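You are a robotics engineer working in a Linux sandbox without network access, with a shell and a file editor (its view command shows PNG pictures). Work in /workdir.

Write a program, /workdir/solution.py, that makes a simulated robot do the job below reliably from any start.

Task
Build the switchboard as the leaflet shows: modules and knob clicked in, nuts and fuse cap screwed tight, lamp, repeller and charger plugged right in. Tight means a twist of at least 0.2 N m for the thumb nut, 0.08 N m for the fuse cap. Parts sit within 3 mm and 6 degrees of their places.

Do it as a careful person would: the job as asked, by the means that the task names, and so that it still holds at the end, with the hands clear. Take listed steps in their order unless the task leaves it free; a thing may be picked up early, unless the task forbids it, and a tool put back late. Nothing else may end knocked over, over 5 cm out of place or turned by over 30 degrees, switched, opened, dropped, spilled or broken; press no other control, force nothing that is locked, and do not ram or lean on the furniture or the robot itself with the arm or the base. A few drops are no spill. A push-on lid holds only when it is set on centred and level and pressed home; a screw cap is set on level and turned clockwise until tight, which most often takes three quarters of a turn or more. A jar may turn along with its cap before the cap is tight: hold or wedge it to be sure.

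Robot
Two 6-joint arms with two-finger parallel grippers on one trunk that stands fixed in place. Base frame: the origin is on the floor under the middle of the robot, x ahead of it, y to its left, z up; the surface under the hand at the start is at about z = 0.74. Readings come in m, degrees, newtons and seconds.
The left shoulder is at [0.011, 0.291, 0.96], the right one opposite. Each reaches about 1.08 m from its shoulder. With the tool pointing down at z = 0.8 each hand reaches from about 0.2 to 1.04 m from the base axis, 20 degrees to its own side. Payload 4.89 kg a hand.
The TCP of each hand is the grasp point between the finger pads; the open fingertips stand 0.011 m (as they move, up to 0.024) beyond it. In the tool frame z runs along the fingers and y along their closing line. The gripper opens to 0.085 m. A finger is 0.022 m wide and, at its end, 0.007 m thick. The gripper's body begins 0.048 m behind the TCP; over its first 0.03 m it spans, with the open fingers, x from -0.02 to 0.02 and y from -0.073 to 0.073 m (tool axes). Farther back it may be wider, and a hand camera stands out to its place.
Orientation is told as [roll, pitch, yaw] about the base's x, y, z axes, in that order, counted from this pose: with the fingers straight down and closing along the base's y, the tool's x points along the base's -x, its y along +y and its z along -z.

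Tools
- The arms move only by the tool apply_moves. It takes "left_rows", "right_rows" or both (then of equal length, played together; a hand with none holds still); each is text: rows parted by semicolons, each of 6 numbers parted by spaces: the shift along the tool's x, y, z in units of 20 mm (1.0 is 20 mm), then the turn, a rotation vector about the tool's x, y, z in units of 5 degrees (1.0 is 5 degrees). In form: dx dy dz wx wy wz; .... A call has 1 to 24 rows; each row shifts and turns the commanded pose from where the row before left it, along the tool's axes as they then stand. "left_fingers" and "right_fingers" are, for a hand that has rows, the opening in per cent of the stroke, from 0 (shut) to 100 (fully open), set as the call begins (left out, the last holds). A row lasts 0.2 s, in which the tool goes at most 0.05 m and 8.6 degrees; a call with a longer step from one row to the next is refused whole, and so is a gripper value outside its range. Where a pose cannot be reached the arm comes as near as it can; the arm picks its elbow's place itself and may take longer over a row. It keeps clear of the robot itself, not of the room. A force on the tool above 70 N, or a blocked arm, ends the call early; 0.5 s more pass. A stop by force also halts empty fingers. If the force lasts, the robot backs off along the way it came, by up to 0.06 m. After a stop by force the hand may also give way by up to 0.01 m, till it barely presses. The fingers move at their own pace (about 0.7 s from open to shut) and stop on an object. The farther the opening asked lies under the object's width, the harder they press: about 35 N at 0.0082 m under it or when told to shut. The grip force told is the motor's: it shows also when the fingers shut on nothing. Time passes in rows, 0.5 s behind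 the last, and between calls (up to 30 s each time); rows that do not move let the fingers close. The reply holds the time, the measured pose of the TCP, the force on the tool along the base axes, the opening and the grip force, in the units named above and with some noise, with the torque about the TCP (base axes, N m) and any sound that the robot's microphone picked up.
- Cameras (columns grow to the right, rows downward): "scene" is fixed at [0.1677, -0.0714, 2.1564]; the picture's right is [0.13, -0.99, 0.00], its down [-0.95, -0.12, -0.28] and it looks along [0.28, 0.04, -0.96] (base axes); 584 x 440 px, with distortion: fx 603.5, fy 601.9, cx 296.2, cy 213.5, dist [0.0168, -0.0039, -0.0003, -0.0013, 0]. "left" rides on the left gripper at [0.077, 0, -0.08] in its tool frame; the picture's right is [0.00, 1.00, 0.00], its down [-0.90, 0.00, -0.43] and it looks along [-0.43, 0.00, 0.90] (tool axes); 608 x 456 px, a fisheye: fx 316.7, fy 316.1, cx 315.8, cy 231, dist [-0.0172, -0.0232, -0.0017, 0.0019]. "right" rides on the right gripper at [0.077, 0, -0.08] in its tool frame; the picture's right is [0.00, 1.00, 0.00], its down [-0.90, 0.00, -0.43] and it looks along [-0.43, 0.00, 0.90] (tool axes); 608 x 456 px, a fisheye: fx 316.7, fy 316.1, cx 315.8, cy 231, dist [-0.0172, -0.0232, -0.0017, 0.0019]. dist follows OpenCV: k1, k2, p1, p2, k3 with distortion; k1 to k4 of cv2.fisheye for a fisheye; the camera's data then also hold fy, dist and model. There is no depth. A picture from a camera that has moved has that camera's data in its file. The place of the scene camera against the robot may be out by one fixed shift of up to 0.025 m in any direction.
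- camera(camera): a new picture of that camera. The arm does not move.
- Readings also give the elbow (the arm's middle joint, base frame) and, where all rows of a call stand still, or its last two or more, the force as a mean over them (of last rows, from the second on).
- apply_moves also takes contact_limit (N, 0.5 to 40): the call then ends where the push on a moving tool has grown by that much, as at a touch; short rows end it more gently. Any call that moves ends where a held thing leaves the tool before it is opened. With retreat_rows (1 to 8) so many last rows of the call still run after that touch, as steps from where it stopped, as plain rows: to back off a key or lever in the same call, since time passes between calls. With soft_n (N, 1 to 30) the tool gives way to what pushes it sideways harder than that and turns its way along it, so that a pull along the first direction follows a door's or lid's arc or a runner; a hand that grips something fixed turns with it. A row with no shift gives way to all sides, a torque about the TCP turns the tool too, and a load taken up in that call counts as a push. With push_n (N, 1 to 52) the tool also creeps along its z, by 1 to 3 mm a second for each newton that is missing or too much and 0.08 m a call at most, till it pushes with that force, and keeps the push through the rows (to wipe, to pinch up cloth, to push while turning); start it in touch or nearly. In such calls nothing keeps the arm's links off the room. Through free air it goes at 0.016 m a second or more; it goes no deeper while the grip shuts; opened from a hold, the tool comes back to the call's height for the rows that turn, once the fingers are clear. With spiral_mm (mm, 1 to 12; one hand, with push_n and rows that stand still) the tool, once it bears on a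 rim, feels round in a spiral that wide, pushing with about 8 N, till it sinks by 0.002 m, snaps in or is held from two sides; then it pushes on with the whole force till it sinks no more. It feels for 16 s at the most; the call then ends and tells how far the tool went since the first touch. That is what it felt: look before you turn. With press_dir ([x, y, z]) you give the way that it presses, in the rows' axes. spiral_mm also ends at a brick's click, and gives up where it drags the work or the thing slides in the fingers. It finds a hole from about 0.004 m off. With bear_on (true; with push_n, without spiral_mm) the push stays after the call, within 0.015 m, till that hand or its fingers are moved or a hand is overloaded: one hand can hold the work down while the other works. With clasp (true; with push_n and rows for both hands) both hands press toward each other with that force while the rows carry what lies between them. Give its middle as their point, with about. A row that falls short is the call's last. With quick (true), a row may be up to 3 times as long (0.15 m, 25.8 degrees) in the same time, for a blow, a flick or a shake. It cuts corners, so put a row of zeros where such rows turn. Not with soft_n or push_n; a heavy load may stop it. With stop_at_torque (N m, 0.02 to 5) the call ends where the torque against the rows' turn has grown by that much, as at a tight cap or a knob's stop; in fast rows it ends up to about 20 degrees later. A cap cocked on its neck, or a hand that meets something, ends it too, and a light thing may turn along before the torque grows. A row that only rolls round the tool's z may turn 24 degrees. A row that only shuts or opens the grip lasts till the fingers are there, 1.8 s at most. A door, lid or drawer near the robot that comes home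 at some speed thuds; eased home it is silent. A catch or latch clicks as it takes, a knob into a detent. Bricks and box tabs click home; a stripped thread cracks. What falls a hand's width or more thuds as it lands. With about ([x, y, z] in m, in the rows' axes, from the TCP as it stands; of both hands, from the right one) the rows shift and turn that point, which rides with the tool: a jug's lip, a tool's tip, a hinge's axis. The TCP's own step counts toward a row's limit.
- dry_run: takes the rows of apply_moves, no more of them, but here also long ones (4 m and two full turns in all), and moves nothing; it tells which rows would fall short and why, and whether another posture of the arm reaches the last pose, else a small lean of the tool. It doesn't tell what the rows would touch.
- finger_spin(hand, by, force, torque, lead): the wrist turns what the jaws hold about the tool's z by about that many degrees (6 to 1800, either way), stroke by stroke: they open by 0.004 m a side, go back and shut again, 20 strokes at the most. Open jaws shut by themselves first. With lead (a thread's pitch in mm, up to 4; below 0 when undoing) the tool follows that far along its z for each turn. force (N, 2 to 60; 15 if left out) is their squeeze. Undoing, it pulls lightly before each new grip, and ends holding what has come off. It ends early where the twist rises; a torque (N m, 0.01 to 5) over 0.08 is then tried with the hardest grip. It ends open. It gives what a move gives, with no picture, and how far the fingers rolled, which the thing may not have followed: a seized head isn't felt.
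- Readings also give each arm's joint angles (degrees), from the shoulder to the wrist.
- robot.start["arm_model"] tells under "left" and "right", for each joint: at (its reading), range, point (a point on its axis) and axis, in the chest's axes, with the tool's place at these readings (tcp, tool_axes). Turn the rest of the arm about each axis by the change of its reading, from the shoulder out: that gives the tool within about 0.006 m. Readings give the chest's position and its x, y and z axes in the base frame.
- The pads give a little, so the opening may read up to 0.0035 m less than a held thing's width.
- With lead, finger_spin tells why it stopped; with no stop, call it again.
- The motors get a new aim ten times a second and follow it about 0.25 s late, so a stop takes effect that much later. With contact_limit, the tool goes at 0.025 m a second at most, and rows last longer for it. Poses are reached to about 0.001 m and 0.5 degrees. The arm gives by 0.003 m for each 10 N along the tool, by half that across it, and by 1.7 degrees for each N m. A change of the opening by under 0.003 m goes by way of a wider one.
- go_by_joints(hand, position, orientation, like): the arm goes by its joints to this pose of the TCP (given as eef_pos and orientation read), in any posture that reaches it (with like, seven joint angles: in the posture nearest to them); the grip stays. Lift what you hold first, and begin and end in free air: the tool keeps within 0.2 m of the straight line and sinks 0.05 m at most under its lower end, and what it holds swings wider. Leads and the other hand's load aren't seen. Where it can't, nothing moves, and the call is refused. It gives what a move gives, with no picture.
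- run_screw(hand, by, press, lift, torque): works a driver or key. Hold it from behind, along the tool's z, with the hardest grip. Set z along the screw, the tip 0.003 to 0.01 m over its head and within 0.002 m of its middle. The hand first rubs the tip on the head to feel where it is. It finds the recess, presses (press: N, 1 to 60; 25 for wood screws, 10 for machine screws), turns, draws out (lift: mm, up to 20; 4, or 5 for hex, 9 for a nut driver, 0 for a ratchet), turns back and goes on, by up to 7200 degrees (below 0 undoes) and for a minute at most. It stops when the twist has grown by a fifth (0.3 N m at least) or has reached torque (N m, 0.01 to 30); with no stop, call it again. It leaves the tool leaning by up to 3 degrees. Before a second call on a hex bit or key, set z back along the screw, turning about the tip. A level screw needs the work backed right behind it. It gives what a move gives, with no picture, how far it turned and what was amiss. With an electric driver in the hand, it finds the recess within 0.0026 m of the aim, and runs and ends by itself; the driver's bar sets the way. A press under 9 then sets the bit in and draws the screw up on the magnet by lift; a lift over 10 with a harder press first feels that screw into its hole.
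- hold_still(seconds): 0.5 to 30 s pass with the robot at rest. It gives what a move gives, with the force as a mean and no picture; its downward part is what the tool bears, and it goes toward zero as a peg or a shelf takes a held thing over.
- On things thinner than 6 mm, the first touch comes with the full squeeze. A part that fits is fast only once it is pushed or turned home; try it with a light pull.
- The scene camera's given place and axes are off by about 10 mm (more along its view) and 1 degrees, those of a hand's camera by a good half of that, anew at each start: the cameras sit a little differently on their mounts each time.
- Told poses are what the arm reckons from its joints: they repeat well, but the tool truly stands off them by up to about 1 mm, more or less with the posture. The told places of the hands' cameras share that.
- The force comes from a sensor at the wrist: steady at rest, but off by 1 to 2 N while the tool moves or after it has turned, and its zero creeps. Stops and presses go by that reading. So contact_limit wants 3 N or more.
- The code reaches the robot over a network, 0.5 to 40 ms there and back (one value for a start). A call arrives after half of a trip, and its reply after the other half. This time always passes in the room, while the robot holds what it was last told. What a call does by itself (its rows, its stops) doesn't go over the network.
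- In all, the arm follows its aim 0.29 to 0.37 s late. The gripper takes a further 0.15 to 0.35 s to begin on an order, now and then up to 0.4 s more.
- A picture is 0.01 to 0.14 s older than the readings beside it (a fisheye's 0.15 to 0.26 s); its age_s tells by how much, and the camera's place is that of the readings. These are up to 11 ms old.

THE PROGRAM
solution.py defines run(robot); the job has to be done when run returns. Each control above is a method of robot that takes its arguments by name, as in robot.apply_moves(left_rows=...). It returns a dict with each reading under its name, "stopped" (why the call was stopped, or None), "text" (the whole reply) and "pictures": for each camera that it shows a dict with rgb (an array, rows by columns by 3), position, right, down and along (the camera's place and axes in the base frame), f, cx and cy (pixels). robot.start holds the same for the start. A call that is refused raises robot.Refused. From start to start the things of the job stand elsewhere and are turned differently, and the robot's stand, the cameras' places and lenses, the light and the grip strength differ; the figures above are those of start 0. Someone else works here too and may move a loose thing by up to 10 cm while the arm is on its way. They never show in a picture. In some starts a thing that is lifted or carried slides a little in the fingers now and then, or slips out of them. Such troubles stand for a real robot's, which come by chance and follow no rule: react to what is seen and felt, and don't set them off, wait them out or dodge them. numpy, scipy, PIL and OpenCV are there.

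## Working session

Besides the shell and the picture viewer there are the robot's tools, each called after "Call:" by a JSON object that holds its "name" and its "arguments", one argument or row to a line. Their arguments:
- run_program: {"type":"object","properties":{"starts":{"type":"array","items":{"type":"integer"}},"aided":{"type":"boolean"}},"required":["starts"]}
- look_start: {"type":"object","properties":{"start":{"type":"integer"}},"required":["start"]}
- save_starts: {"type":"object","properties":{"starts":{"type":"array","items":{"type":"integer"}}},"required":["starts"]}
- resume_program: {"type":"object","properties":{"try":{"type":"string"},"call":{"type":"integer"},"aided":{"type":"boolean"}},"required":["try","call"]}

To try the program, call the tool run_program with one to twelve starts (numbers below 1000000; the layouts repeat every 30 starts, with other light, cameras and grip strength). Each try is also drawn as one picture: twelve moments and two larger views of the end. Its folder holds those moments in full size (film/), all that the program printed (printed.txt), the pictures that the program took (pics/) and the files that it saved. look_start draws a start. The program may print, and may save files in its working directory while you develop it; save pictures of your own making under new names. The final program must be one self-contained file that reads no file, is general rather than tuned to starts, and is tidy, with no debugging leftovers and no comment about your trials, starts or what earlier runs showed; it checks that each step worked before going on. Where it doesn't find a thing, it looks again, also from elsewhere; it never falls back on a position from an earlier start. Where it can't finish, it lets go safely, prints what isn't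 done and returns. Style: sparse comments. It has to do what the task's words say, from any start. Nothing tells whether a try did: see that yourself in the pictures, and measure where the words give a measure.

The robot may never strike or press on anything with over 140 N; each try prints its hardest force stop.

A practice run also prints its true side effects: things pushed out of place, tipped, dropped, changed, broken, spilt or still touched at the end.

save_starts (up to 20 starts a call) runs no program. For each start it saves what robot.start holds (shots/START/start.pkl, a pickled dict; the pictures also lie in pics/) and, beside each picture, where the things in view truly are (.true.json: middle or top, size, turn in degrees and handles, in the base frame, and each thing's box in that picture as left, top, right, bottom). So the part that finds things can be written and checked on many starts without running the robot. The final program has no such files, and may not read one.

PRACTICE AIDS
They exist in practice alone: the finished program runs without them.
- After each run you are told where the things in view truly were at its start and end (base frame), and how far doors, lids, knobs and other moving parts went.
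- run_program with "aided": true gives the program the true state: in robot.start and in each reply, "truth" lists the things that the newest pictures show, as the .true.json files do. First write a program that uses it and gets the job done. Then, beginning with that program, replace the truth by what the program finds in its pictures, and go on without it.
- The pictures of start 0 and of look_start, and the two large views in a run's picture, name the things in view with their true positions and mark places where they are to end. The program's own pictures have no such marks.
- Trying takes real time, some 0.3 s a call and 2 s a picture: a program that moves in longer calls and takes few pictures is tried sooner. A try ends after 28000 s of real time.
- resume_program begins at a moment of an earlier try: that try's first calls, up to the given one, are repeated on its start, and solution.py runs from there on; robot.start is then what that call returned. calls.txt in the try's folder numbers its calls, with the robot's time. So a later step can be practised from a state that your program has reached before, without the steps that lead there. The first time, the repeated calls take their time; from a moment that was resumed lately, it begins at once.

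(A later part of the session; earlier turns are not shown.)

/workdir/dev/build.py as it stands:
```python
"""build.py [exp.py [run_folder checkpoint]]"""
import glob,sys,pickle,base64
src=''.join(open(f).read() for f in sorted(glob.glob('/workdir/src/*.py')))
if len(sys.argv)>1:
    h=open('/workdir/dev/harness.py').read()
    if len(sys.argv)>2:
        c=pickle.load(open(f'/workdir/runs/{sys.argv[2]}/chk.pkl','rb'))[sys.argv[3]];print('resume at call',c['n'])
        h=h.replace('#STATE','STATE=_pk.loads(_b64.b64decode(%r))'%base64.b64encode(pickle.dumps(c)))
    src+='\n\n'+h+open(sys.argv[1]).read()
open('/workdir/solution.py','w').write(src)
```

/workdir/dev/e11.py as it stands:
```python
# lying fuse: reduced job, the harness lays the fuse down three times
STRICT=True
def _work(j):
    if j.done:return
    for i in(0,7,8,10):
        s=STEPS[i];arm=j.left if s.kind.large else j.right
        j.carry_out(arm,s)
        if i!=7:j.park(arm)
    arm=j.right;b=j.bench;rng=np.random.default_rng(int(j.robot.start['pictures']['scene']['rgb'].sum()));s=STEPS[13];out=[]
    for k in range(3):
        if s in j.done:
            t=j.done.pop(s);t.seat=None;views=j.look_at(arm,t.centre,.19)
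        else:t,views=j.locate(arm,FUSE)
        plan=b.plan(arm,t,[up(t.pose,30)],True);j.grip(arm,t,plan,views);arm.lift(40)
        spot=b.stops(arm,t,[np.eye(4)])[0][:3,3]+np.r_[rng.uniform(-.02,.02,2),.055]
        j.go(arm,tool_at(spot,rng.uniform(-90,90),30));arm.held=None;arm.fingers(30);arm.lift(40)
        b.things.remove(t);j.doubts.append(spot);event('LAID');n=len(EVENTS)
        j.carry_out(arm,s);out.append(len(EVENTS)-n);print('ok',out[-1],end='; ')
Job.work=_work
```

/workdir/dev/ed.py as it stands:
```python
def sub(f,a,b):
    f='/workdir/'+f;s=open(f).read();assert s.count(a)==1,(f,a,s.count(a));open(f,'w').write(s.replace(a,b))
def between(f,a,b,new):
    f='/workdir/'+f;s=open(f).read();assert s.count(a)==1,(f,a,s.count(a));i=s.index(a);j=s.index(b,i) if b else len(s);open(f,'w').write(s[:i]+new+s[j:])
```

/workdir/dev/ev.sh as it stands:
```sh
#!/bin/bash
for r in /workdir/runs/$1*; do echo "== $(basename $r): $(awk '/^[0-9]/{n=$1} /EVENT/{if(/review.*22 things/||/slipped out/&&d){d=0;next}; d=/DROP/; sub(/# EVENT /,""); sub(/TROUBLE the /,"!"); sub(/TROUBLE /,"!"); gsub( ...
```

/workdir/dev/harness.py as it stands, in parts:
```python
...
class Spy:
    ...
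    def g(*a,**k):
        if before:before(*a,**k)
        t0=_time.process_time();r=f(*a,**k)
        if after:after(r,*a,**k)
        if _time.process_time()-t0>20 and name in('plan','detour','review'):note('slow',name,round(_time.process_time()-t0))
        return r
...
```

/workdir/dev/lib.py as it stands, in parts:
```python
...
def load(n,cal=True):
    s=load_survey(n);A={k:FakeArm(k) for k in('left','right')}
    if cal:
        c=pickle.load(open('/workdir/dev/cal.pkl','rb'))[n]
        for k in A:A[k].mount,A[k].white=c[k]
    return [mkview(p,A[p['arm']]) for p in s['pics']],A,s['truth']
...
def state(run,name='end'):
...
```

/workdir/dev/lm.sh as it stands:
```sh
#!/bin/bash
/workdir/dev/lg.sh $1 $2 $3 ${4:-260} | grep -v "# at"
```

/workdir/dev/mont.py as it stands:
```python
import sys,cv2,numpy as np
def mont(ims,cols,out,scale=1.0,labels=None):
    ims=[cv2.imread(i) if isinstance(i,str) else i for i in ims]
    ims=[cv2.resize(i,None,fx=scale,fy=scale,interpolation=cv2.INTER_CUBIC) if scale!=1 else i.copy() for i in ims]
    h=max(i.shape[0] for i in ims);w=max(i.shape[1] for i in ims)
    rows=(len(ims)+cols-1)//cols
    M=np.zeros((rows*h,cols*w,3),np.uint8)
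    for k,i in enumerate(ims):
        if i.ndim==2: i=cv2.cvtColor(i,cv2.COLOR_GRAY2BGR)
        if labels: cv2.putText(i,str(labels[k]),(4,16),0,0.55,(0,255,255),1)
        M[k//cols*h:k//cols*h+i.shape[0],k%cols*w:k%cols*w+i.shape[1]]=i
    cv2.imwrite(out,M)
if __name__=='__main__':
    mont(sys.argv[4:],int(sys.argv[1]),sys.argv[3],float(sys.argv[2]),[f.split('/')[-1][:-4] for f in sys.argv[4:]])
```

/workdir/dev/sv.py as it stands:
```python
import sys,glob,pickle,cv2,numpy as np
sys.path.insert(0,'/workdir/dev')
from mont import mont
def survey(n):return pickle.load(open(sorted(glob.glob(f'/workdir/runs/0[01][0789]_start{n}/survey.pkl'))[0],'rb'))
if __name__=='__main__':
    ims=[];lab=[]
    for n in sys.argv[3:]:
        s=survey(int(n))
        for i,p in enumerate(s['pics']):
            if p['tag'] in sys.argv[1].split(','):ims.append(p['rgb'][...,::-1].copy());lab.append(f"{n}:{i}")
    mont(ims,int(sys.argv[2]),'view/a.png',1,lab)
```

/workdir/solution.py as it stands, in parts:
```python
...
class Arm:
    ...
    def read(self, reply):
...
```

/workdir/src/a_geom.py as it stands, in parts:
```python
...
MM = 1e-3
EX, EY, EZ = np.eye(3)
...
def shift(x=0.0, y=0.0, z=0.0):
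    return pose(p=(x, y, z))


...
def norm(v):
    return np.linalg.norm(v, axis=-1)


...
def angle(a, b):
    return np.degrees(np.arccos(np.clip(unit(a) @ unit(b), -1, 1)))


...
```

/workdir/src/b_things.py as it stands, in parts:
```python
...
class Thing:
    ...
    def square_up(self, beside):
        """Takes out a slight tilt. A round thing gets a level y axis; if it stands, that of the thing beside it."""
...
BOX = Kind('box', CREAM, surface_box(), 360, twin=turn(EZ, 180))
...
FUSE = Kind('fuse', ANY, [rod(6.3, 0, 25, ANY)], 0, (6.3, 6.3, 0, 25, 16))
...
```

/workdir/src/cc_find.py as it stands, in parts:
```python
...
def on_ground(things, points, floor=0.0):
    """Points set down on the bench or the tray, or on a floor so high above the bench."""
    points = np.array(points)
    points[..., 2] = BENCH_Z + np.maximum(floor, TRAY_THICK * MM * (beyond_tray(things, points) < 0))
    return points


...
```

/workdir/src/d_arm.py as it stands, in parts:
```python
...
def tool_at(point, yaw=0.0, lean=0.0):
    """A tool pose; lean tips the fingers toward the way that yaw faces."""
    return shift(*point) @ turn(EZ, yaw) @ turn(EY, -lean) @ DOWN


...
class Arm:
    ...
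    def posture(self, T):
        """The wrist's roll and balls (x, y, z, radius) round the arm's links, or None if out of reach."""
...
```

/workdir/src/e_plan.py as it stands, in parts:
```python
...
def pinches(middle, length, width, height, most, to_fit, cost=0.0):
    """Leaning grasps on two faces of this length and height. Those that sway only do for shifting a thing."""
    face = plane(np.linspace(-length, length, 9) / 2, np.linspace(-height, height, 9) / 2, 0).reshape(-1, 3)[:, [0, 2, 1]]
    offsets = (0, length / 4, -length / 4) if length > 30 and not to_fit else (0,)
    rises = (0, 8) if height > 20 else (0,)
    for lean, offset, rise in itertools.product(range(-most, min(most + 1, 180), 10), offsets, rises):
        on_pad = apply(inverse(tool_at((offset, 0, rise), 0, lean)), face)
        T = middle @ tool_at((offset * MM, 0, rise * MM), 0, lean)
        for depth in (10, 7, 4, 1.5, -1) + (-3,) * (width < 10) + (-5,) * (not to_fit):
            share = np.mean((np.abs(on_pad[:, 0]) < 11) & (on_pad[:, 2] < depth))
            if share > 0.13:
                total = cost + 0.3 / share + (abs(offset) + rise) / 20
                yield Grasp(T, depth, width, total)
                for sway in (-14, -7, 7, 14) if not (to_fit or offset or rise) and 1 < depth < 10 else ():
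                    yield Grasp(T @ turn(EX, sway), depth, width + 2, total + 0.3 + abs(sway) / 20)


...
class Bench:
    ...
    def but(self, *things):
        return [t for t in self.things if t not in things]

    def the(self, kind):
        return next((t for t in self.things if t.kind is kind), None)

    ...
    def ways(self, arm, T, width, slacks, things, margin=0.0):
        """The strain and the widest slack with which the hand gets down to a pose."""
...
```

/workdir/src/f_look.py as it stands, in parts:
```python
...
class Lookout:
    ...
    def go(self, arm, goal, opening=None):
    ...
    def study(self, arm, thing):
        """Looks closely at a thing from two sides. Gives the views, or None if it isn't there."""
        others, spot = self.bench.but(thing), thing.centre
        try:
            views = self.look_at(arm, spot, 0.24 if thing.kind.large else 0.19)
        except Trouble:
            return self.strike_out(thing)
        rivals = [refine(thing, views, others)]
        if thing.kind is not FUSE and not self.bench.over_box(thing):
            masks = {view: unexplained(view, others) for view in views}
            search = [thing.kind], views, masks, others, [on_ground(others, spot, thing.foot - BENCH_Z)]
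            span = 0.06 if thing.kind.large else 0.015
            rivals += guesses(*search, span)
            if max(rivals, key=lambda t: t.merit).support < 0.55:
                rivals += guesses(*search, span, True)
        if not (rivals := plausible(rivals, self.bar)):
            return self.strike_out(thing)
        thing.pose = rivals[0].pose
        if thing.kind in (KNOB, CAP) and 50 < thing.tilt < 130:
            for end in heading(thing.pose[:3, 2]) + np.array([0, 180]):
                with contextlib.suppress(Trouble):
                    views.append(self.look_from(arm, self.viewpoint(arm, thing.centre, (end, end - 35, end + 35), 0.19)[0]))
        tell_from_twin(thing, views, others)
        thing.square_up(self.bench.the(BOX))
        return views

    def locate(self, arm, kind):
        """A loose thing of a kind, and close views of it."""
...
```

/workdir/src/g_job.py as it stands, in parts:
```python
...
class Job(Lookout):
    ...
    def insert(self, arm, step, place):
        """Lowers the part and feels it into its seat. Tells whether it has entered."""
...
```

```bash
cd /workdir && cat > dev/t20.py <<'E'
from lib import *
import pickle
out=pickle.load(open('/workdir/runs/038_start0/dry.pkl','rb'))
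arm=state('037_start88').right
print(out[0][2][:300]);bad=[o for o in out if 'short by' in o[2] or 'meet' in o[2]];print(len(bad),bad[0][1],bad[0][2][:500])
print(collections.Counter(re.sub(r'[-\d.]+','N',o[2])[:110] for o in out).most_common(8))
E
python dev/t20.py
```

```text
every row is in reach
16 3 right hand would fall short: row 3 (row 3: the arm would meet the robot's body; short by 0.003 m and 1.0 degrees; no clear posture reaches the last pose from here; it does with the tool turned by [-9.0, 0.0, -12.0] degrees about the base axes)
[('every row is in reach', 884), ("right hand would fall short: row N (row N: the arm would meet the robot's body; short by N m and N degrees; no", 15), ("right hand would fall short: row N, N (row N: the arm would meet the robot's body; short by N m and N degrees;", 1)]
```

```bash
cd /workdir && cat >> dev/t20.py <<'E'
R=[]
for T,n,r in out:
    p=arm.posture(T)
    if not p:continue
    B=p[1][:,:3]-arm.base;z=T[:3,2];wrist=T[:3,3]-arm.hand*z-arm.base
    a=np.arctan2(wrist[1],wrist[0])-np.arcsin(arm.offsets[2]/norm(wrist[:2]));side=np.array([-np.sin(a),np.cos(a),0]);ahead=np.array([np.cos(a),np.sin(a),0]);end=B[2]-side*(B[2]@side)
    R.append(('meet' in r,norm(end),end@ahead,end[2],norm(wrist[:2]),np.degrees(a),angle(z,-EZ),*(p[1][2,:2]),float((re.findall(r'short by ([\d.]+)',r)+[0])[0])))
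R=np.array(R);np.set_printoptions(precision=3,suppress=True,linewidth=150)
print(R[R[:,0]>0]);g=R[R[:,0]==0];print(g[np.argsort(g[:,1])[:12]]);print(arm.offsets,arm.base)
E
python dev/t20.py | tail -31
```

```text
16 3 right hand would fall short: row 3 (row 3: the arm would meet the robot's body; short by 0.003 m and 1.0 degrees; no clear posture reaches the last pose from here; it does with the tool turned by [-9.0, 0.0, -12.0] degrees about the base axes)
[('every row is in reach', 884), ("right hand would fall short: row N (row N: the arm would meet the robot's body; short by N m and N degrees; no", 15), ("right hand would fall short: row N, N (row N: the arm would meet the robot's body; short by N m and N degrees;", 1)]
[[  1.      0.174   0.152  -0.085   0.26  -40.627  53.784   0.168  -0.528   0.003]
 [  1.      0.291   0.275  -0.095   0.345  69.048  67.612   0.17   -0.167   0.006]
 [  1.      0.234   0.218  -0.086   0.301 -15.868  74.457   0.266  -0.491   0.019]
 [  1.      0.236   0.131   0.196   0.252 -32.832  37.918   0.164  -0.501   0.032]
 [  1.      0.28    0.275   0.053   0.396  65.571  59.37    0.185  -0.175   0.008]
 [  1.      0.338   0.323   0.1     0.438   5.44   60.623   0.382  -0.401   0.01 ]
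 [  1.      0.241   0.202  -0.132   0.279  45.662  69.238   0.209  -0.284   0.021]
 [  1.      0.269   0.187  -0.193   0.268  65.908  69.678   0.147  -0.254   0.099]
 [  1.      0.262   0.26    0.037   0.353  -8.07   72.759   0.315  -0.468   0.007]
 [  1.      0.335   0.327  -0.07    0.441  70.113  58.372   0.183  -0.116   0.035]
 [  1.      0.291   0.275   0.094   0.38   68.272  66.835   0.173  -0.169   0.012]
 [  1.      0.305   0.295  -0.077   0.401  69.876  55.356   0.173  -0.147   0.034]
 [  1.      0.25    0.198  -0.152   0.274  24.124  74.178   0.246  -0.35    0.015]
 [  1.      0.285   0.241   0.152   0.36   28.376  63.755   0.278  -0.316   0.014]
 [  1.      0.188   0.186  -0.028   0.315  63.828  57.722   0.153  -0.258   0.014]
 [  1.      0.254   0.243   0.074   0.36   -5.118  64.081   0.301  -0.454   0.032]]
[[  0.      0.17    0.152   0.076   0.258  -7.652  55.952   0.209  -0.452   0.   ]
 [  0.      0.171   0.163   0.052   0.275 -37.512  39.687   0.182  -0.529   0.   ]
 [  0.      0.171   0.131   0.109   0.266 -42.147  16.168   0.149  -0.517   0.   ]
 [  0.      0.172   0.146   0.09    0.28   34.998  13.873   0.187  -0.346   0.   ]
 [  0.      0.172   0.172   0.002   0.292   5.263  31.716   0.232  -0.416   0.   ]
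 [  0.      0.173   0.172   0.02    0.287 -12.829  38.463   0.225  -0.47    0.   ]
 [  0.      0.174   0.168   0.047   0.299  30.969   7.758   0.21   -0.344   0.   ]
 [  0.      0.175   0.174   0.019   0.291  40.667  60.034   0.2    -0.316   0.   ]
 [  0.      0.175   0.174   0.018   0.283  46.281  46.395   0.189  -0.303   0.   ]
 [  0.      0.175   0.171   0.039   0.298  17.464  25.392   0.227  -0.38    0.   ]
 [  0.      0.175   0.159   0.074   0.286  -0.954  25.815   0.219  -0.435   0.   ]
 [  0.      0.176   0.15    0.091   0.281  41.6    25.849   0.18   -0.329   0.   ]]
[0.007 0.007 0.134] [ 0.06 -0.42  0.96]
```

```bash
cd /workdir && python - <<'E'
import sys;sys.path.insert(0,'/workdir/dev')
from ed import *
sub('src/e_plan.py',"(-3,) * (width < 10)","(-3, -4) * (width < 10)")
sub('src/f_look.py',"""        thing.square_up(self.bench.the(BOX))
        return views""","""        thing.square_up(self.bench.the(BOX))
        if thing.kind is FUSE:
            thing.pose = shift(z=np.clip(on_ground(others, thing.centre)[2] - thing.foot, 0, 2 * MM)) @ thing.pose
        return views""")
sub('dev/e11.py',"j.go(arm,tool_at(spot,rng.uniform(-90,90),30))","j.go(arm,next(T for T in (tool_at(spot,rng.uniform(-150,150),30) for _ in range(99)) if b.ways(arm,T,30,[3],b.but(t))))")
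E
python dev/build.py dev/e11.py; grep -h -E "^# parts tray" runs/03[4-7]*/log.txt | cut -c1-70 | head -8;  dev/lm.sh 037_start104 166 178 230; python dev/pv.py 037_start104 3 53z 54z 55z; grep -n camera runs/037_start104/log.txt | sed -n 50,58p | cut -c1-60
```

```text
# parts tray 742.7 -263.7 738.5 0.1 0.1 0.0
# parts tray 643.2 -265.5 739.0 0.0 0.0 -0.0
# parts tray 643.5 -265.2 740.0 0.1 -0.0 -0.0
# parts tray 643.0 -265.1 739.7 0.1 -0.2 0.0
# parts tray 692.8 -315.3 739.1 0.0 -0.0 -0.0
# parts tray 642.8 -365.4 739.0 -0.1 0.0 -0.1
# parts tray 642.9 -265.3 739.4 0.0 -0.0 -0.0
# parts tray 693.1 -315.2 739.5 0.0 -0.0 -0.0
166 pic 51
167 t356 r {fingers: 100.0,rows: 16} p[ 534. -360.1 852.1] o[0.4,-4.5,-39.7] F[0.2,0.0,-1.0] M[0.02,0.04,-0.02] w84.7 g0.1 
168 pic 52
# refine study fuse [51,52] 1.2 0.9 -1.2 2.3 -1.5 -4.5 s0.72 l0.89
# study fuse 563.5 -379.9 742.9 -0.0 -90.0 -22.4
# plan (cost 3.40 lean 60 w6.3 slack 2.5/3,23.7 0.0 26.2 180.0 -60.0 180.0,479.2 -7.6 816.4 -0.2 0.2 -1.3)
169 t360 r {fingers: 13.25,rows: 11} p[ 539.4 -370.3 801.7] o[-0.1,-30.0,-22.4] F[0.0,1.1,0.6] M[-0.06,0.15,-0.05] w11.3 g0.1 
170 pic 53
# refine grip fuse [53] 0.5 0.7 0.1 2.4 -0.4 0.0 s0.79 l0.66
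# refine grip fuse [51,52,53,53] 0.6 0.7 0.2 2.2 -0.6 3.6 s0.76 l0.79
171 t361 r {soft_n: 30,rows: 1} p[ 539.4 -370.3 801.9] o[-0.1,-30.0,-22.4] F[-0.1,-0.2,0.2] M[0.03,-0.01,0.01] w11.3 g0.0 
172 t362 r {soft_n: 30,rows: 3} p[ 538.8 -370.3 794.6] o[-0.1,-30.0,-20.2] F[0.2,0.1,0.2] M[-0.03,0.02,0.0] w11.3 g0.1 
173 t364 r {contact_limit: 6,rows: 2} p[ 538.9 -370.1 767.7] o[-0.1,-30.0,-20.2] F[0.1,-0.5,-0.6] M[0.05,-0.03,0.05] w11.3 g0.0 
174 t366 r {fingers: 0.0,rows: 3} p[ 538.8 -370.1 767.6] o[-0.1,-30.0,-20.2] F[-0.1,-0.4,-0.5] M[0.03,-0.03,0.05] w6.5 g35.5 
175 t367 r {rows: 4} p[ 539. -370.2 797.7] o[-0.1,-30.0,-20.2] F[0.2,-0.2,-1.2] M[-0.01,-0.05,-0.01] w6.5 g35.3 
176 t370 r {rows: 21} p[ 517.1 -168.6 888.7] o[-7.7,19.5,-10.7] F[0.5,-1.8,-2.6] M[0.18,0.14,-0.13] w0.0 g28.6 [heard: thud,stopped in row 13 (right hand): the held thing left the tool;RESET]
# EVENT TROUBLE the fuse slipped out
177 t372 r {fingers: 7.03,rows: 3} p[ 518.9 -171.8 887.2] o[-7.9,18.5,-11.0] F[0.6,-0.8,-2.0] M[0.1,0.15,-0.13] w6.0 g0.0 
178 t373 r {soft_n: 30,rows: 1} p[ 518.9 -171.8 887.2] o[-7.9,18.5,-11.0] F[0.2,0.1,-0.1] M[-0.01,0.03,0.0] w6.0 g0.0 
281:162 camera {'camera': 'right'} pic 49
283:164 camera {'camera': 'right'} pic 50
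286:166 camera {'camera': 'right'} pic 51
288:168 camera {'camera': 'right'} pic 52
293:170 camera {'camera': 'right'} pic 53
308:181 camera {'camera': 'right'} pic 54
310:183 camera {'camera': 'right'} pic 55
314:185 camera {'camera': 'right'} pic 56
316:187 camera {'camera': 'right'} pic 57
```

Call:
{"name": "run_program", "arguments": {
  "starts": [110,99,100,98,77],
  "aided": true
}}

```text
start 110: the program ran to its end; ended at 534 s after 271 calls; force stops 0; side effects: none; picture: runs/039_start110/film.png
truly, at the start (base frame, m): surface box middle [0.612, 0.025, 0.777], turned -5.0 degrees; module grid middle [0.492, 0.329, 0.756], turned 10.0 degrees; cover plate middle [0.683, 0.344, 0.772], turned -78.0 degrees; cartridge fuse middle [0.493, -0.371, 0.76], turned 178.0 degrees; socket module middle [0.691, -0.12, 0.762], turned 163.0 degrees; switch module middle [0.58, -0.143, 0.766], turned 113.0 degrees; switch module middle [0.603, -0.199, 0.766], turned -90.0 degrees; socket module middle [0.688, -0.245, 0.764], turned -90.0 degrees; fuse module middle [0.603, -0.243, 0.77], turned -90.0 degrees; pilot module middle [0.603, -0.287, 0.765], turned -90.0 degrees; dimmer module middle [0.603, -0.331, 0.771], turned -90.0 degrees; switch module middle [0.666, -0.481, 0.758], turned 147.0 degrees; socket module middle [0.688, -0.32, 0.764], turned -90.0 degrees; thumb nut middle [0.407, -0.122, 0.747], turned -71.0 degrees; thumb nut middle [0.529, -0.236, 0.755], turned -159.0 degrees; fuse cap middle [0.417, -0.216, 0.752], turned -160.0 degrees
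truly, at the end (base frame, m): surface box middle [0.612, 0.025, 0.777], turned -5.0 degrees; module grid middle [0.612, 0.025, 0.792], turned -5.0 degrees; cover plate middle [0.613, 0.025, 0.81], turned -5.0 degrees; cartridge fuse middle [0.55, -0.002, 0.822], turned -14.0 degrees; socket module middle [0.691, -0.12, 0.762], turned 163.0 degrees; switch module middle [0.58, -0.143, 0.766], turned 113.0 degrees; switch module middle [0.603, -0.199, 0.766], turned -90.0 degrees; socket module middle [0.688, -0.245, 0.764], turned -90.0 degrees; fuse module middle [0.55, -0.002, 0.799], turned 175.0 degrees; pilot module middle [0.574, -0.005, 0.794], turned 176.0 degrees; dimmer module middle [0.603, -0.331, 0.771], turned -90.0 degrees; switch module middle [0.666, -0.481, 0.758], turned 147.0 degrees; socket module middle [0.688, -0.32, 0.764], turned -90.0 degrees; thumb nut middle [0.407, -0.122, 0.747], turned -71.0 degrees; thumb nut middle [0.529, -0.236, 0.755], turned -159.0 degrees; fuse cap middle [0.417, -0.216, 0.752], turned -160.0 degrees
ok 1; ok 1; ok 1; Not fitted: white socket, red socket, black socket, switch, switch, switch, dimmer, thumb nut, thumb nut, knob, fuse cap, charger, repeller, lamp
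calls 271 pics 80 real 585 cpu 48 6 events MB 419

start 99: the program ran to its end; ended at 593 s after 277 calls; force stops 0; side effects: none; picture: runs/039_start99/film.png
truly, at the start (base frame, m): surface box middle [0.439, 0.024, 0.777], turned -23.0 degrees; module grid middle [0.494, 0.386, 0.759], turned 52.0 degrees; cover plate middle [0.701, 0.375, 0.772], turned -91.0 degrees; cartridge fuse middle [0.583, -0.433, 0.752], turned 11.0 degrees; socket module middle [0.702, -0.139, 0.764], turned 42.0 degrees; switch module middle [0.625, -0.134, 0.766], turned -34.0 degrees; switch module middle [0.603, -0.199, 0.766], turned -90.0 degrees; socket module middle [0.674, -0.24, 0.764], turned 103.0 degrees; fuse module middle [0.603, -0.243, 0.77], turned -90.0 degrees; pilot module middle [0.603, -0.287, 0.765], turned -90.0 degrees; dimmer module middle [0.603, -0.331, 0.771], turned -90.0 degrees; switch module middle [0.603, -0.375, 0.766], turned -90.0 degrees; socket module middle [0.688, -0.32, 0.764], turned -90.0 degrees; thumb nut middle [0.501, -0.184, 0.755], turned 5.0 degrees; thumb nut middle [0.476, -0.237, 0.751], turned 98.0 degrees; fuse cap middle [0.434, -0.307, 0.752], turned -46.0 degrees
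truly, at the end (base frame, m): surface box middle [0.439, 0.024, 0.777], turned -23.0 degrees; module grid middle [0.439, 0.024, 0.792], turned -24.0 degrees; cover plate middle [0.439, 0.024, 0.81], turned 156.0 degrees; cartridge fuse middle [0.37, 0.019, 0.822], turned 152.0 degrees; socket module middle [0.702, -0.139, 0.764], turned 42.0 degrees; switch module middle [0.625, -0.134, 0.766], turned -34.0 degrees; switch module middle [0.603, -0.199, 0.766], turned -90.0 degrees; socket module middle [0.674, -0.24, 0.764], turned 103.0 degrees; fuse module middle [0.371, 0.018, 0.799], turned 157.0 degrees; pilot module middle [0.392, 0.009, 0.795], turned 157.0 degrees; dimmer module middle [0.603, -0.331, 0.771], turned -90.0 degrees; switch module middle [0.603, -0.375, 0.766], turned -90.0 degrees; socket module middle [0.688, -0.32, 0.764], turned -90.0 degrees; thumb nut middle [0.501, -0.184, 0.755], turned 5.0 degrees; thumb nut middle [0.476, -0.237, 0.751], turned 98.0 degrees; fuse cap middle [0.434, -0.307, 0.752], turned -46.0 degrees
ok 1; ok 1; ok 1; Not fitted: white socket, red socket, black socket, switch, switch, switch, dimmer, thumb nut, thumb nut, knob, fuse cap, charger, repeller, lamp
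calls 277 pics 80 real 706 cpu 47 6 events MB 413

start 100: the program ran to its end; ended at 585 s after 281 calls; force stops 0; side effects: none; picture: runs/039_start100/film.png
truly, at the start (base frame, m): surface box middle [0.562, 0.025, 0.777], turned 8.0 degrees; module grid middle [0.574, 0.308, 0.755], turned 155.0 degrees; cover plate middle [0.821, 0.319, 0.772], turned -93.0 degrees; cartridge fuse middle [0.588, -0.399, 0.76], turned 118.0 degrees; socket module middle [0.788, -0.17, 0.764], turned -90.0 degrees; switch module middle [0.691, -0.133, 0.766], turned 79.0 degrees; switch module middle [0.703, -0.199, 0.766], turned -90.0 degrees; socket module middle [0.788, -0.245, 0.764], turned -90.0 degrees; fuse module middle [0.703, -0.243, 0.77], turned -90.0 degrees; pilot module middle [0.703, -0.287, 0.765], turned -90.0 degrees; dimmer module middle [0.703, -0.331, 0.771], turned -90.0 degrees; switch module middle [0.697, -0.394, 0.766], turned 75.0 degrees; socket module middle [0.788, -0.32, 0.764], turned -90.0 degrees; thumb nut middle [0.627, -0.192, 0.755], turned 58.0 degrees; thumb nut middle [0.477, -0.204, 0.747], turned -74.0 degrees; fuse cap middle [0.599, -0.34, 0.76], turned -105.0 degrees
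truly, at the end (base frame, m): surface box middle [0.562, 0.025, 0.777], turned 8.0 degrees; module grid middle [0.563, 0.025, 0.792], turned 9.0 degrees; cover plate middle [0.563, 0.025, 0.81], turned -171.0 degrees; cartridge fuse middle [0.508, -0.018, 0.822], turned 16.0 degrees; socket module middle [0.788, -0.17, 0.764], turned -90.0 degrees; switch module middle [0.691, -0.133, 0.766], turned 79.0 degrees; switch module middle [0.703, -0.199, 0.766], turned -90.0 degrees; socket module middle [0.788, -0.245, 0.764], turned -90.0 degrees; fuse module middle [0.509, -0.018, 0.799], turned -171.0 degrees; pilot module middle [0.532, -0.013, 0.795], turned -171.0 degrees; dimmer module middle [0.703, -0.331, 0.771], turned -90.0 degrees; switch module middle [0.697, -0.394, 0.766], turned 75.0 degrees; socket module middle [0.788, -0.32, 0.764], turned -90.0 degrees; thumb nut middle [0.627, -0.192, 0.755], turned 58.0 degrees; thumb nut middle [0.477, -0.204, 0.747], turned -74.0 degrees; fuse cap middle [0.599, -0.34, 0.76], turned -105.0 degrees
ok 1; ok 1; ok 1; Not fitted: white socket, red socket, black socket, switch, switch, switch, dimmer, thumb nut, thumb nut, knob, fuse cap, charger, repeller, lamp
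calls 281 pics 80 real 664 cpu 47 6 events MB 413

start 98: the program ran to its end; ended at 564 s after 278 calls; force stops 0; side effects: none; picture: runs/039_start98/film.png
truly, at the start (base frame, m): surface box middle [0.533, -0.056, 0.777], turned 178.0 degrees; module grid middle [0.485, 0.237, 0.756], turned 4.0 degrees; cover plate middle [0.686, 0.278, 0.772], turned -88.0 degrees; cartridge fuse middle [0.536, -0.533, 0.752], turned 94.0 degrees; socket module middle [0.688, -0.27, 0.764], turned -90.0 degrees; switch module middle [0.603, -0.255, 0.766], turned -90.0 degrees; switch module middle [0.603, -0.299, 0.766], turned -90.0 degrees; socket module middle [0.688, -0.345, 0.764], turned -90.0 degrees; fuse module middle [0.603, -0.343, 0.77], turned -90.0 degrees; pilot module middle [0.603, -0.387, 0.765], turned -90.0 degrees; dimmer module middle [0.624, -0.458, 0.771], turned -31.0 degrees; switch module middle [0.598, -0.548, 0.758], turned -152.0 degrees; socket module middle [0.688, -0.42, 0.764], turned -90.0 degrees; thumb nut middle [0.517, -0.223, 0.751], turned 69.0 degrees; thumb nut middle [0.446, -0.345, 0.747], turned -144.0 degrees; fuse cap middle [0.51, -0.407, 0.76], turned 13.0 degrees
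truly, at the end (base frame, m): surface box middle [0.532, -0.057, 0.777], turned 178.0 degrees; module grid middle [0.532, -0.056, 0.792], turned 179.0 degrees; cover plate middle [0.532, -0.057, 0.81], turned -1.0 degrees; cartridge fuse middle [0.593, -0.025, 0.822], turned -83.0 degrees; socket module middle [0.688, -0.27, 0.764], turned -90.0 degrees; switch module middle [0.603, -0.255, 0.766], turned -90.0 degrees; switch module middle [0.603, -0.299, 0.766], turned -90.0 degrees; socket module middle [0.688, -0.345, 0.764], turned -90.0 degrees; fuse module middle [0.592, -0.025, 0.799], turned -1.0 degrees; pilot module middle [0.568, -0.024, 0.794], turned -2.0 degrees; dimmer module middle [0.624, -0.458, 0.771], turned -31.0 degrees; switch module middle [0.598, -0.548, 0.758], turned -152.0 degrees; socket module middle [0.688, -0.42, 0.764], turned -90.0 degrees; thumb nut middle [0.517, -0.223, 0.751], turned 69.0 degrees; thumb nut middle [0.446, -0.345, 0.747], turned -144.0 degrees; fuse cap middle [0.51, -0.407, 0.76], turned 13.0 degrees
ok 1; ok 1; ok 1; Not fitted: white socket, red socket, black socket, switch, switch, switch, dimmer, thumb nut, thumb nut, knob, fuse cap, charger, repeller, lamp
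calls 278 pics 80 real 605 cpu 49 6 events MB 419

start 77: the program ran to its end; ended at 545 s after 272 calls; force stops 0; side effects: none; picture: runs/039_start77/film.png
truly, at the start (base frame, m): surface box middle [0.527, 0.034, 0.777], turned 13.0 degrees; module grid middle [0.541, 0.355, 0.759], turned -102.0 degrees; cover plate middle [0.702, 0.321, 0.772], turned -102.0 degrees; cartridge fuse middle [0.481, -0.408, 0.752], turned -178.0 degrees; socket module middle [0.688, -0.17, 0.764], turned -90.0 degrees; switch module middle [0.603, -0.155, 0.766], turned -90.0 degrees; switch module middle [0.603, -0.199, 0.766], turned -90.0 degrees; socket module middle [0.688, -0.245, 0.764], turned -90.0 degrees; fuse module middle [0.603, -0.243, 0.77], turned -90.0 degrees; pilot module middle [0.603, -0.287, 0.765], turned -90.0 degrees; dimmer module middle [0.551, -0.353, 0.771], turned -51.0 degrees; switch module middle [0.599, -0.427, 0.758], turned 109.0 degrees; socket module middle [0.688, -0.32, 0.764], turned -90.0 degrees; thumb nut middle [0.49, -0.131, 0.755], turned 97.0 degrees; thumb nut middle [0.523, -0.225, 0.755], turned -90.0 degrees; fuse cap middle [0.492, -0.314, 0.76], turned -1.0 degrees
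truly, at the end (base frame, m): surface box middle [0.527, 0.034, 0.777], turned 13.0 degrees; module grid middle [0.528, 0.034, 0.792], turned 12.0 degrees; cover plate middle [0.528, 0.034, 0.81], turned -168.0 degrees; cartridge fuse middle [0.476, -0.01, 0.823], turned 160.0 degrees; socket module middle [0.688, -0.17, 0.764], turned -90.0 degrees; switch module middle [0.603, -0.155, 0.766], turned -90.0 degrees; switch module middle [0.603, -0.199, 0.766], turned -90.0 degrees; socket module middle [0.688, -0.245, 0.764], turned -90.0 degrees; fuse module middle [0.476, -0.011, 0.8], turned -167.0 degrees; pilot module middle [0.5, -0.005, 0.795], turned 12.0 degrees; dimmer module middle [0.551, -0.353, 0.771], turned -51.0 degrees; switch module middle [0.599, -0.427, 0.758], turned 109.0 degrees; socket module middle [0.688, -0.32, 0.764], turned -90.0 degrees; thumb nut middle [0.49, -0.131, 0.755], turned 97.0 degrees; thumb nut middle [0.523, -0.225, 0.755], turned -90.0 degrees; fuse cap middle [0.492, -0.314, 0.76], turned -1.0 degrees
ok 1; ok 1; ok 1; Not fitted: white socket, red socket, black socket, switch, switch, switch, dimmer, thumb nut, thumb nut, knob, fuse cap, charger, repeller, lamp
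calls 272 pics 80 real 586 cpu 47 6 events MB 415
```

```bash
cd /workdir && dev/ev.sh 039 700
```

```text
== 039_start100: 159:LAID; 204:LAID; 251:LAID; 
== 039_start110: 155:LAID; 199:LAID; 242:LAID; 
== 039_start77: 156:LAID; 199:LAID; 243:LAID; 
== 039_start98: 159:LAID; 202:LAID; 247:LAID; 
== 039_start99: 157:LAID; 203:LAID; 247:LAID; 
```

```bash
cd /workdir && cp -r src bak/src039; grep -h "fit calibrate" runs/0{28,29,30,31,32,33,34,35,36,37,39}*/log.txt | awk 'NR%2==0{print $NF}' | sort | uniq -c | head -12; echo; grep -l -E "refound|box is not where" runs/0*/log.txt | while read f; do echo $f $(grep -c SHIFT $f); done; echo; grep -h "EVENT" runs/0{28,29,34,36,37,39}*/log.txt | sed -E 's/[-0-9.]+//g; s/\[.*//; s/ +/ /g' | sort | uniq -c | sort -rn | head -40; ls runs/034_start91
```

```text
      1 s0.61
      5 s0.73
      6 s0.74
      8 s0.75
      7 s0.76
     12 s0.77
     19 s0.78
     24 s0.79
     49 s0.80
     28 s0.81
      9 s0.82
      2 s0.83

runs/023_start11/log.txt 0
runs/033_start105/log.txt 1
runs/033_start49/log.txt 1
runs/033_start62/log.txt 1
runs/033_start67/log.txt 1
runs/033_start83/log.txt 1
runs/033_start86/log.txt 1
runs/033_start89/log.txt 1
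runs/035_start100/log.txt 1
runs/035_start104/log.txt 1
runs/035_start110/log.txt 1
runs/035_start112/log.txt 1
runs/035_start49/log.txt 1
runs/035_start88/log.txt 1
runs/035_start98/log.txt 1
runs/035_start99/log.txt 1

    499 # EVENT review > things
     44 # EVENT detour switch
     24 # EVENT no entry red socket
     22 # EVENT LAID
     16 # EVENT detour charger
     15 # EVENT TROUBLE the switch is not to be found
     13 # EVENT detour fuse
     12 # EVENT detour thumb nut
     11 # EVENT TROUBLE the switch has moved
      9 # EVENT TROUBLE the switch slipped out
      9 # EVENT DROP switch at 
      8 # EVENT does not sit cover
      8 # EVENT detour thumb nut FAILS
      8 # EVENT TROUBLE the thumb nut cannot be taken
      8 # EVENT TROUBLE the red socket does not go in
      7 # EVENT on box 
      7 # EVENT gone switch
      7 # EVENT TROUBLE the white socket is not to be found
      7 # EVENT TROUBLE the thumb nut slipped out
      7 # EVENT TROUBLE the black socket is not to be found
      6 # EVENT detour knob
      4 # EVENT does not sit switch
      4 # EVENT does not sit red socket
      4 # EVENT detour repeller
      4 # EVENT TROUBLE the red socket slipped out
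      4 # EVENT TROUBLE the red socket is not fast in its seat
      4 # EVENT TROUBLE the fingers missed the grid
      4 # EVENT TROUBLE the cover slipped out
      4 # EVENT TROUBLE the cover is not down in its seat
      3 # EVENT gone red socket
      3 # EVENT does not sit charger
      3 # EVENT detour black socket
      3 # EVENT TROUBLE the white socket slipped out
      3 # EVENT TROUBLE the switch has slid too far in the fingers
      3 # EVENT TROUBLE the grid slipped out
      3 # EVENT TROUBLE the grid cannot be taken
      3 # EVENT TROUBLE the black socket slipped out
      3 # EVENT DROP thumb nut at 
      3 # EVENT DROP red socket at 
      3 # EVENT DROP black socket at 
calls.txt
chk.pkl
falls.pkl
film
film.png
log.txt
pics
pics.pkl
printed.txt
solution.py
```

```bash
cd /workdir && python dev/build.py && awk 'length>120{print FILENAME":"FNR": "length}' src/*.py; grep -c '"""' solution.py; grep -c '#' solution.py; python -m pyflakes solution.py 2>&1 | head; python - <<'E'
import re,ast,collections
s=open('/workdir/solution.py').read();t=ast.parse(s)
names=collections.Counter(re.findall(r'\w+',s))
for n in ast.walk(t):
    for nm in ([n.name] if isinstance(n,(ast.FunctionDef,ast.ClassDef)) else [n.id] if isinstance(n,ast.Name) and isinstance(n.ctx,ast.Store) else [n.attr] if isinstance(n,ast.Attribute) and isinstance(n.ctx,ast.Store) else []):
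        if names[nm]<2:print('unused',nm)
st={n.attr for n in ast.walk(t) if isinstance(n,ast.Attribute) and isinstance(n.ctx,ast.Store)};ld={n.attr for n in ast.walk(t) if isinstance(n,ast.Attribute) and isinstance(n.ctx,ast.Load)}
print(st-ld)
E
python -V
```

```text
src/b_things.py:86: 121
src/b_things.py:127: 124
src/cc_find.py:152: 122
src/cc_find.py:318: 121
src/e_plan.py:73: 122
src/e_plan.py:90: 128
src/e_plan.py:137: 128
src/e_plan.py:248: 123
src/f_look.py:84: 121
src/f_look.py:120: 121
src/f_look.py:151: 124
src/g_job.py:117: 123
98
16
python3.13: No module named pyflakes
unused run
unused triangles
{'normal', 'picture', 'triangles'}
Python 3.13.15
```

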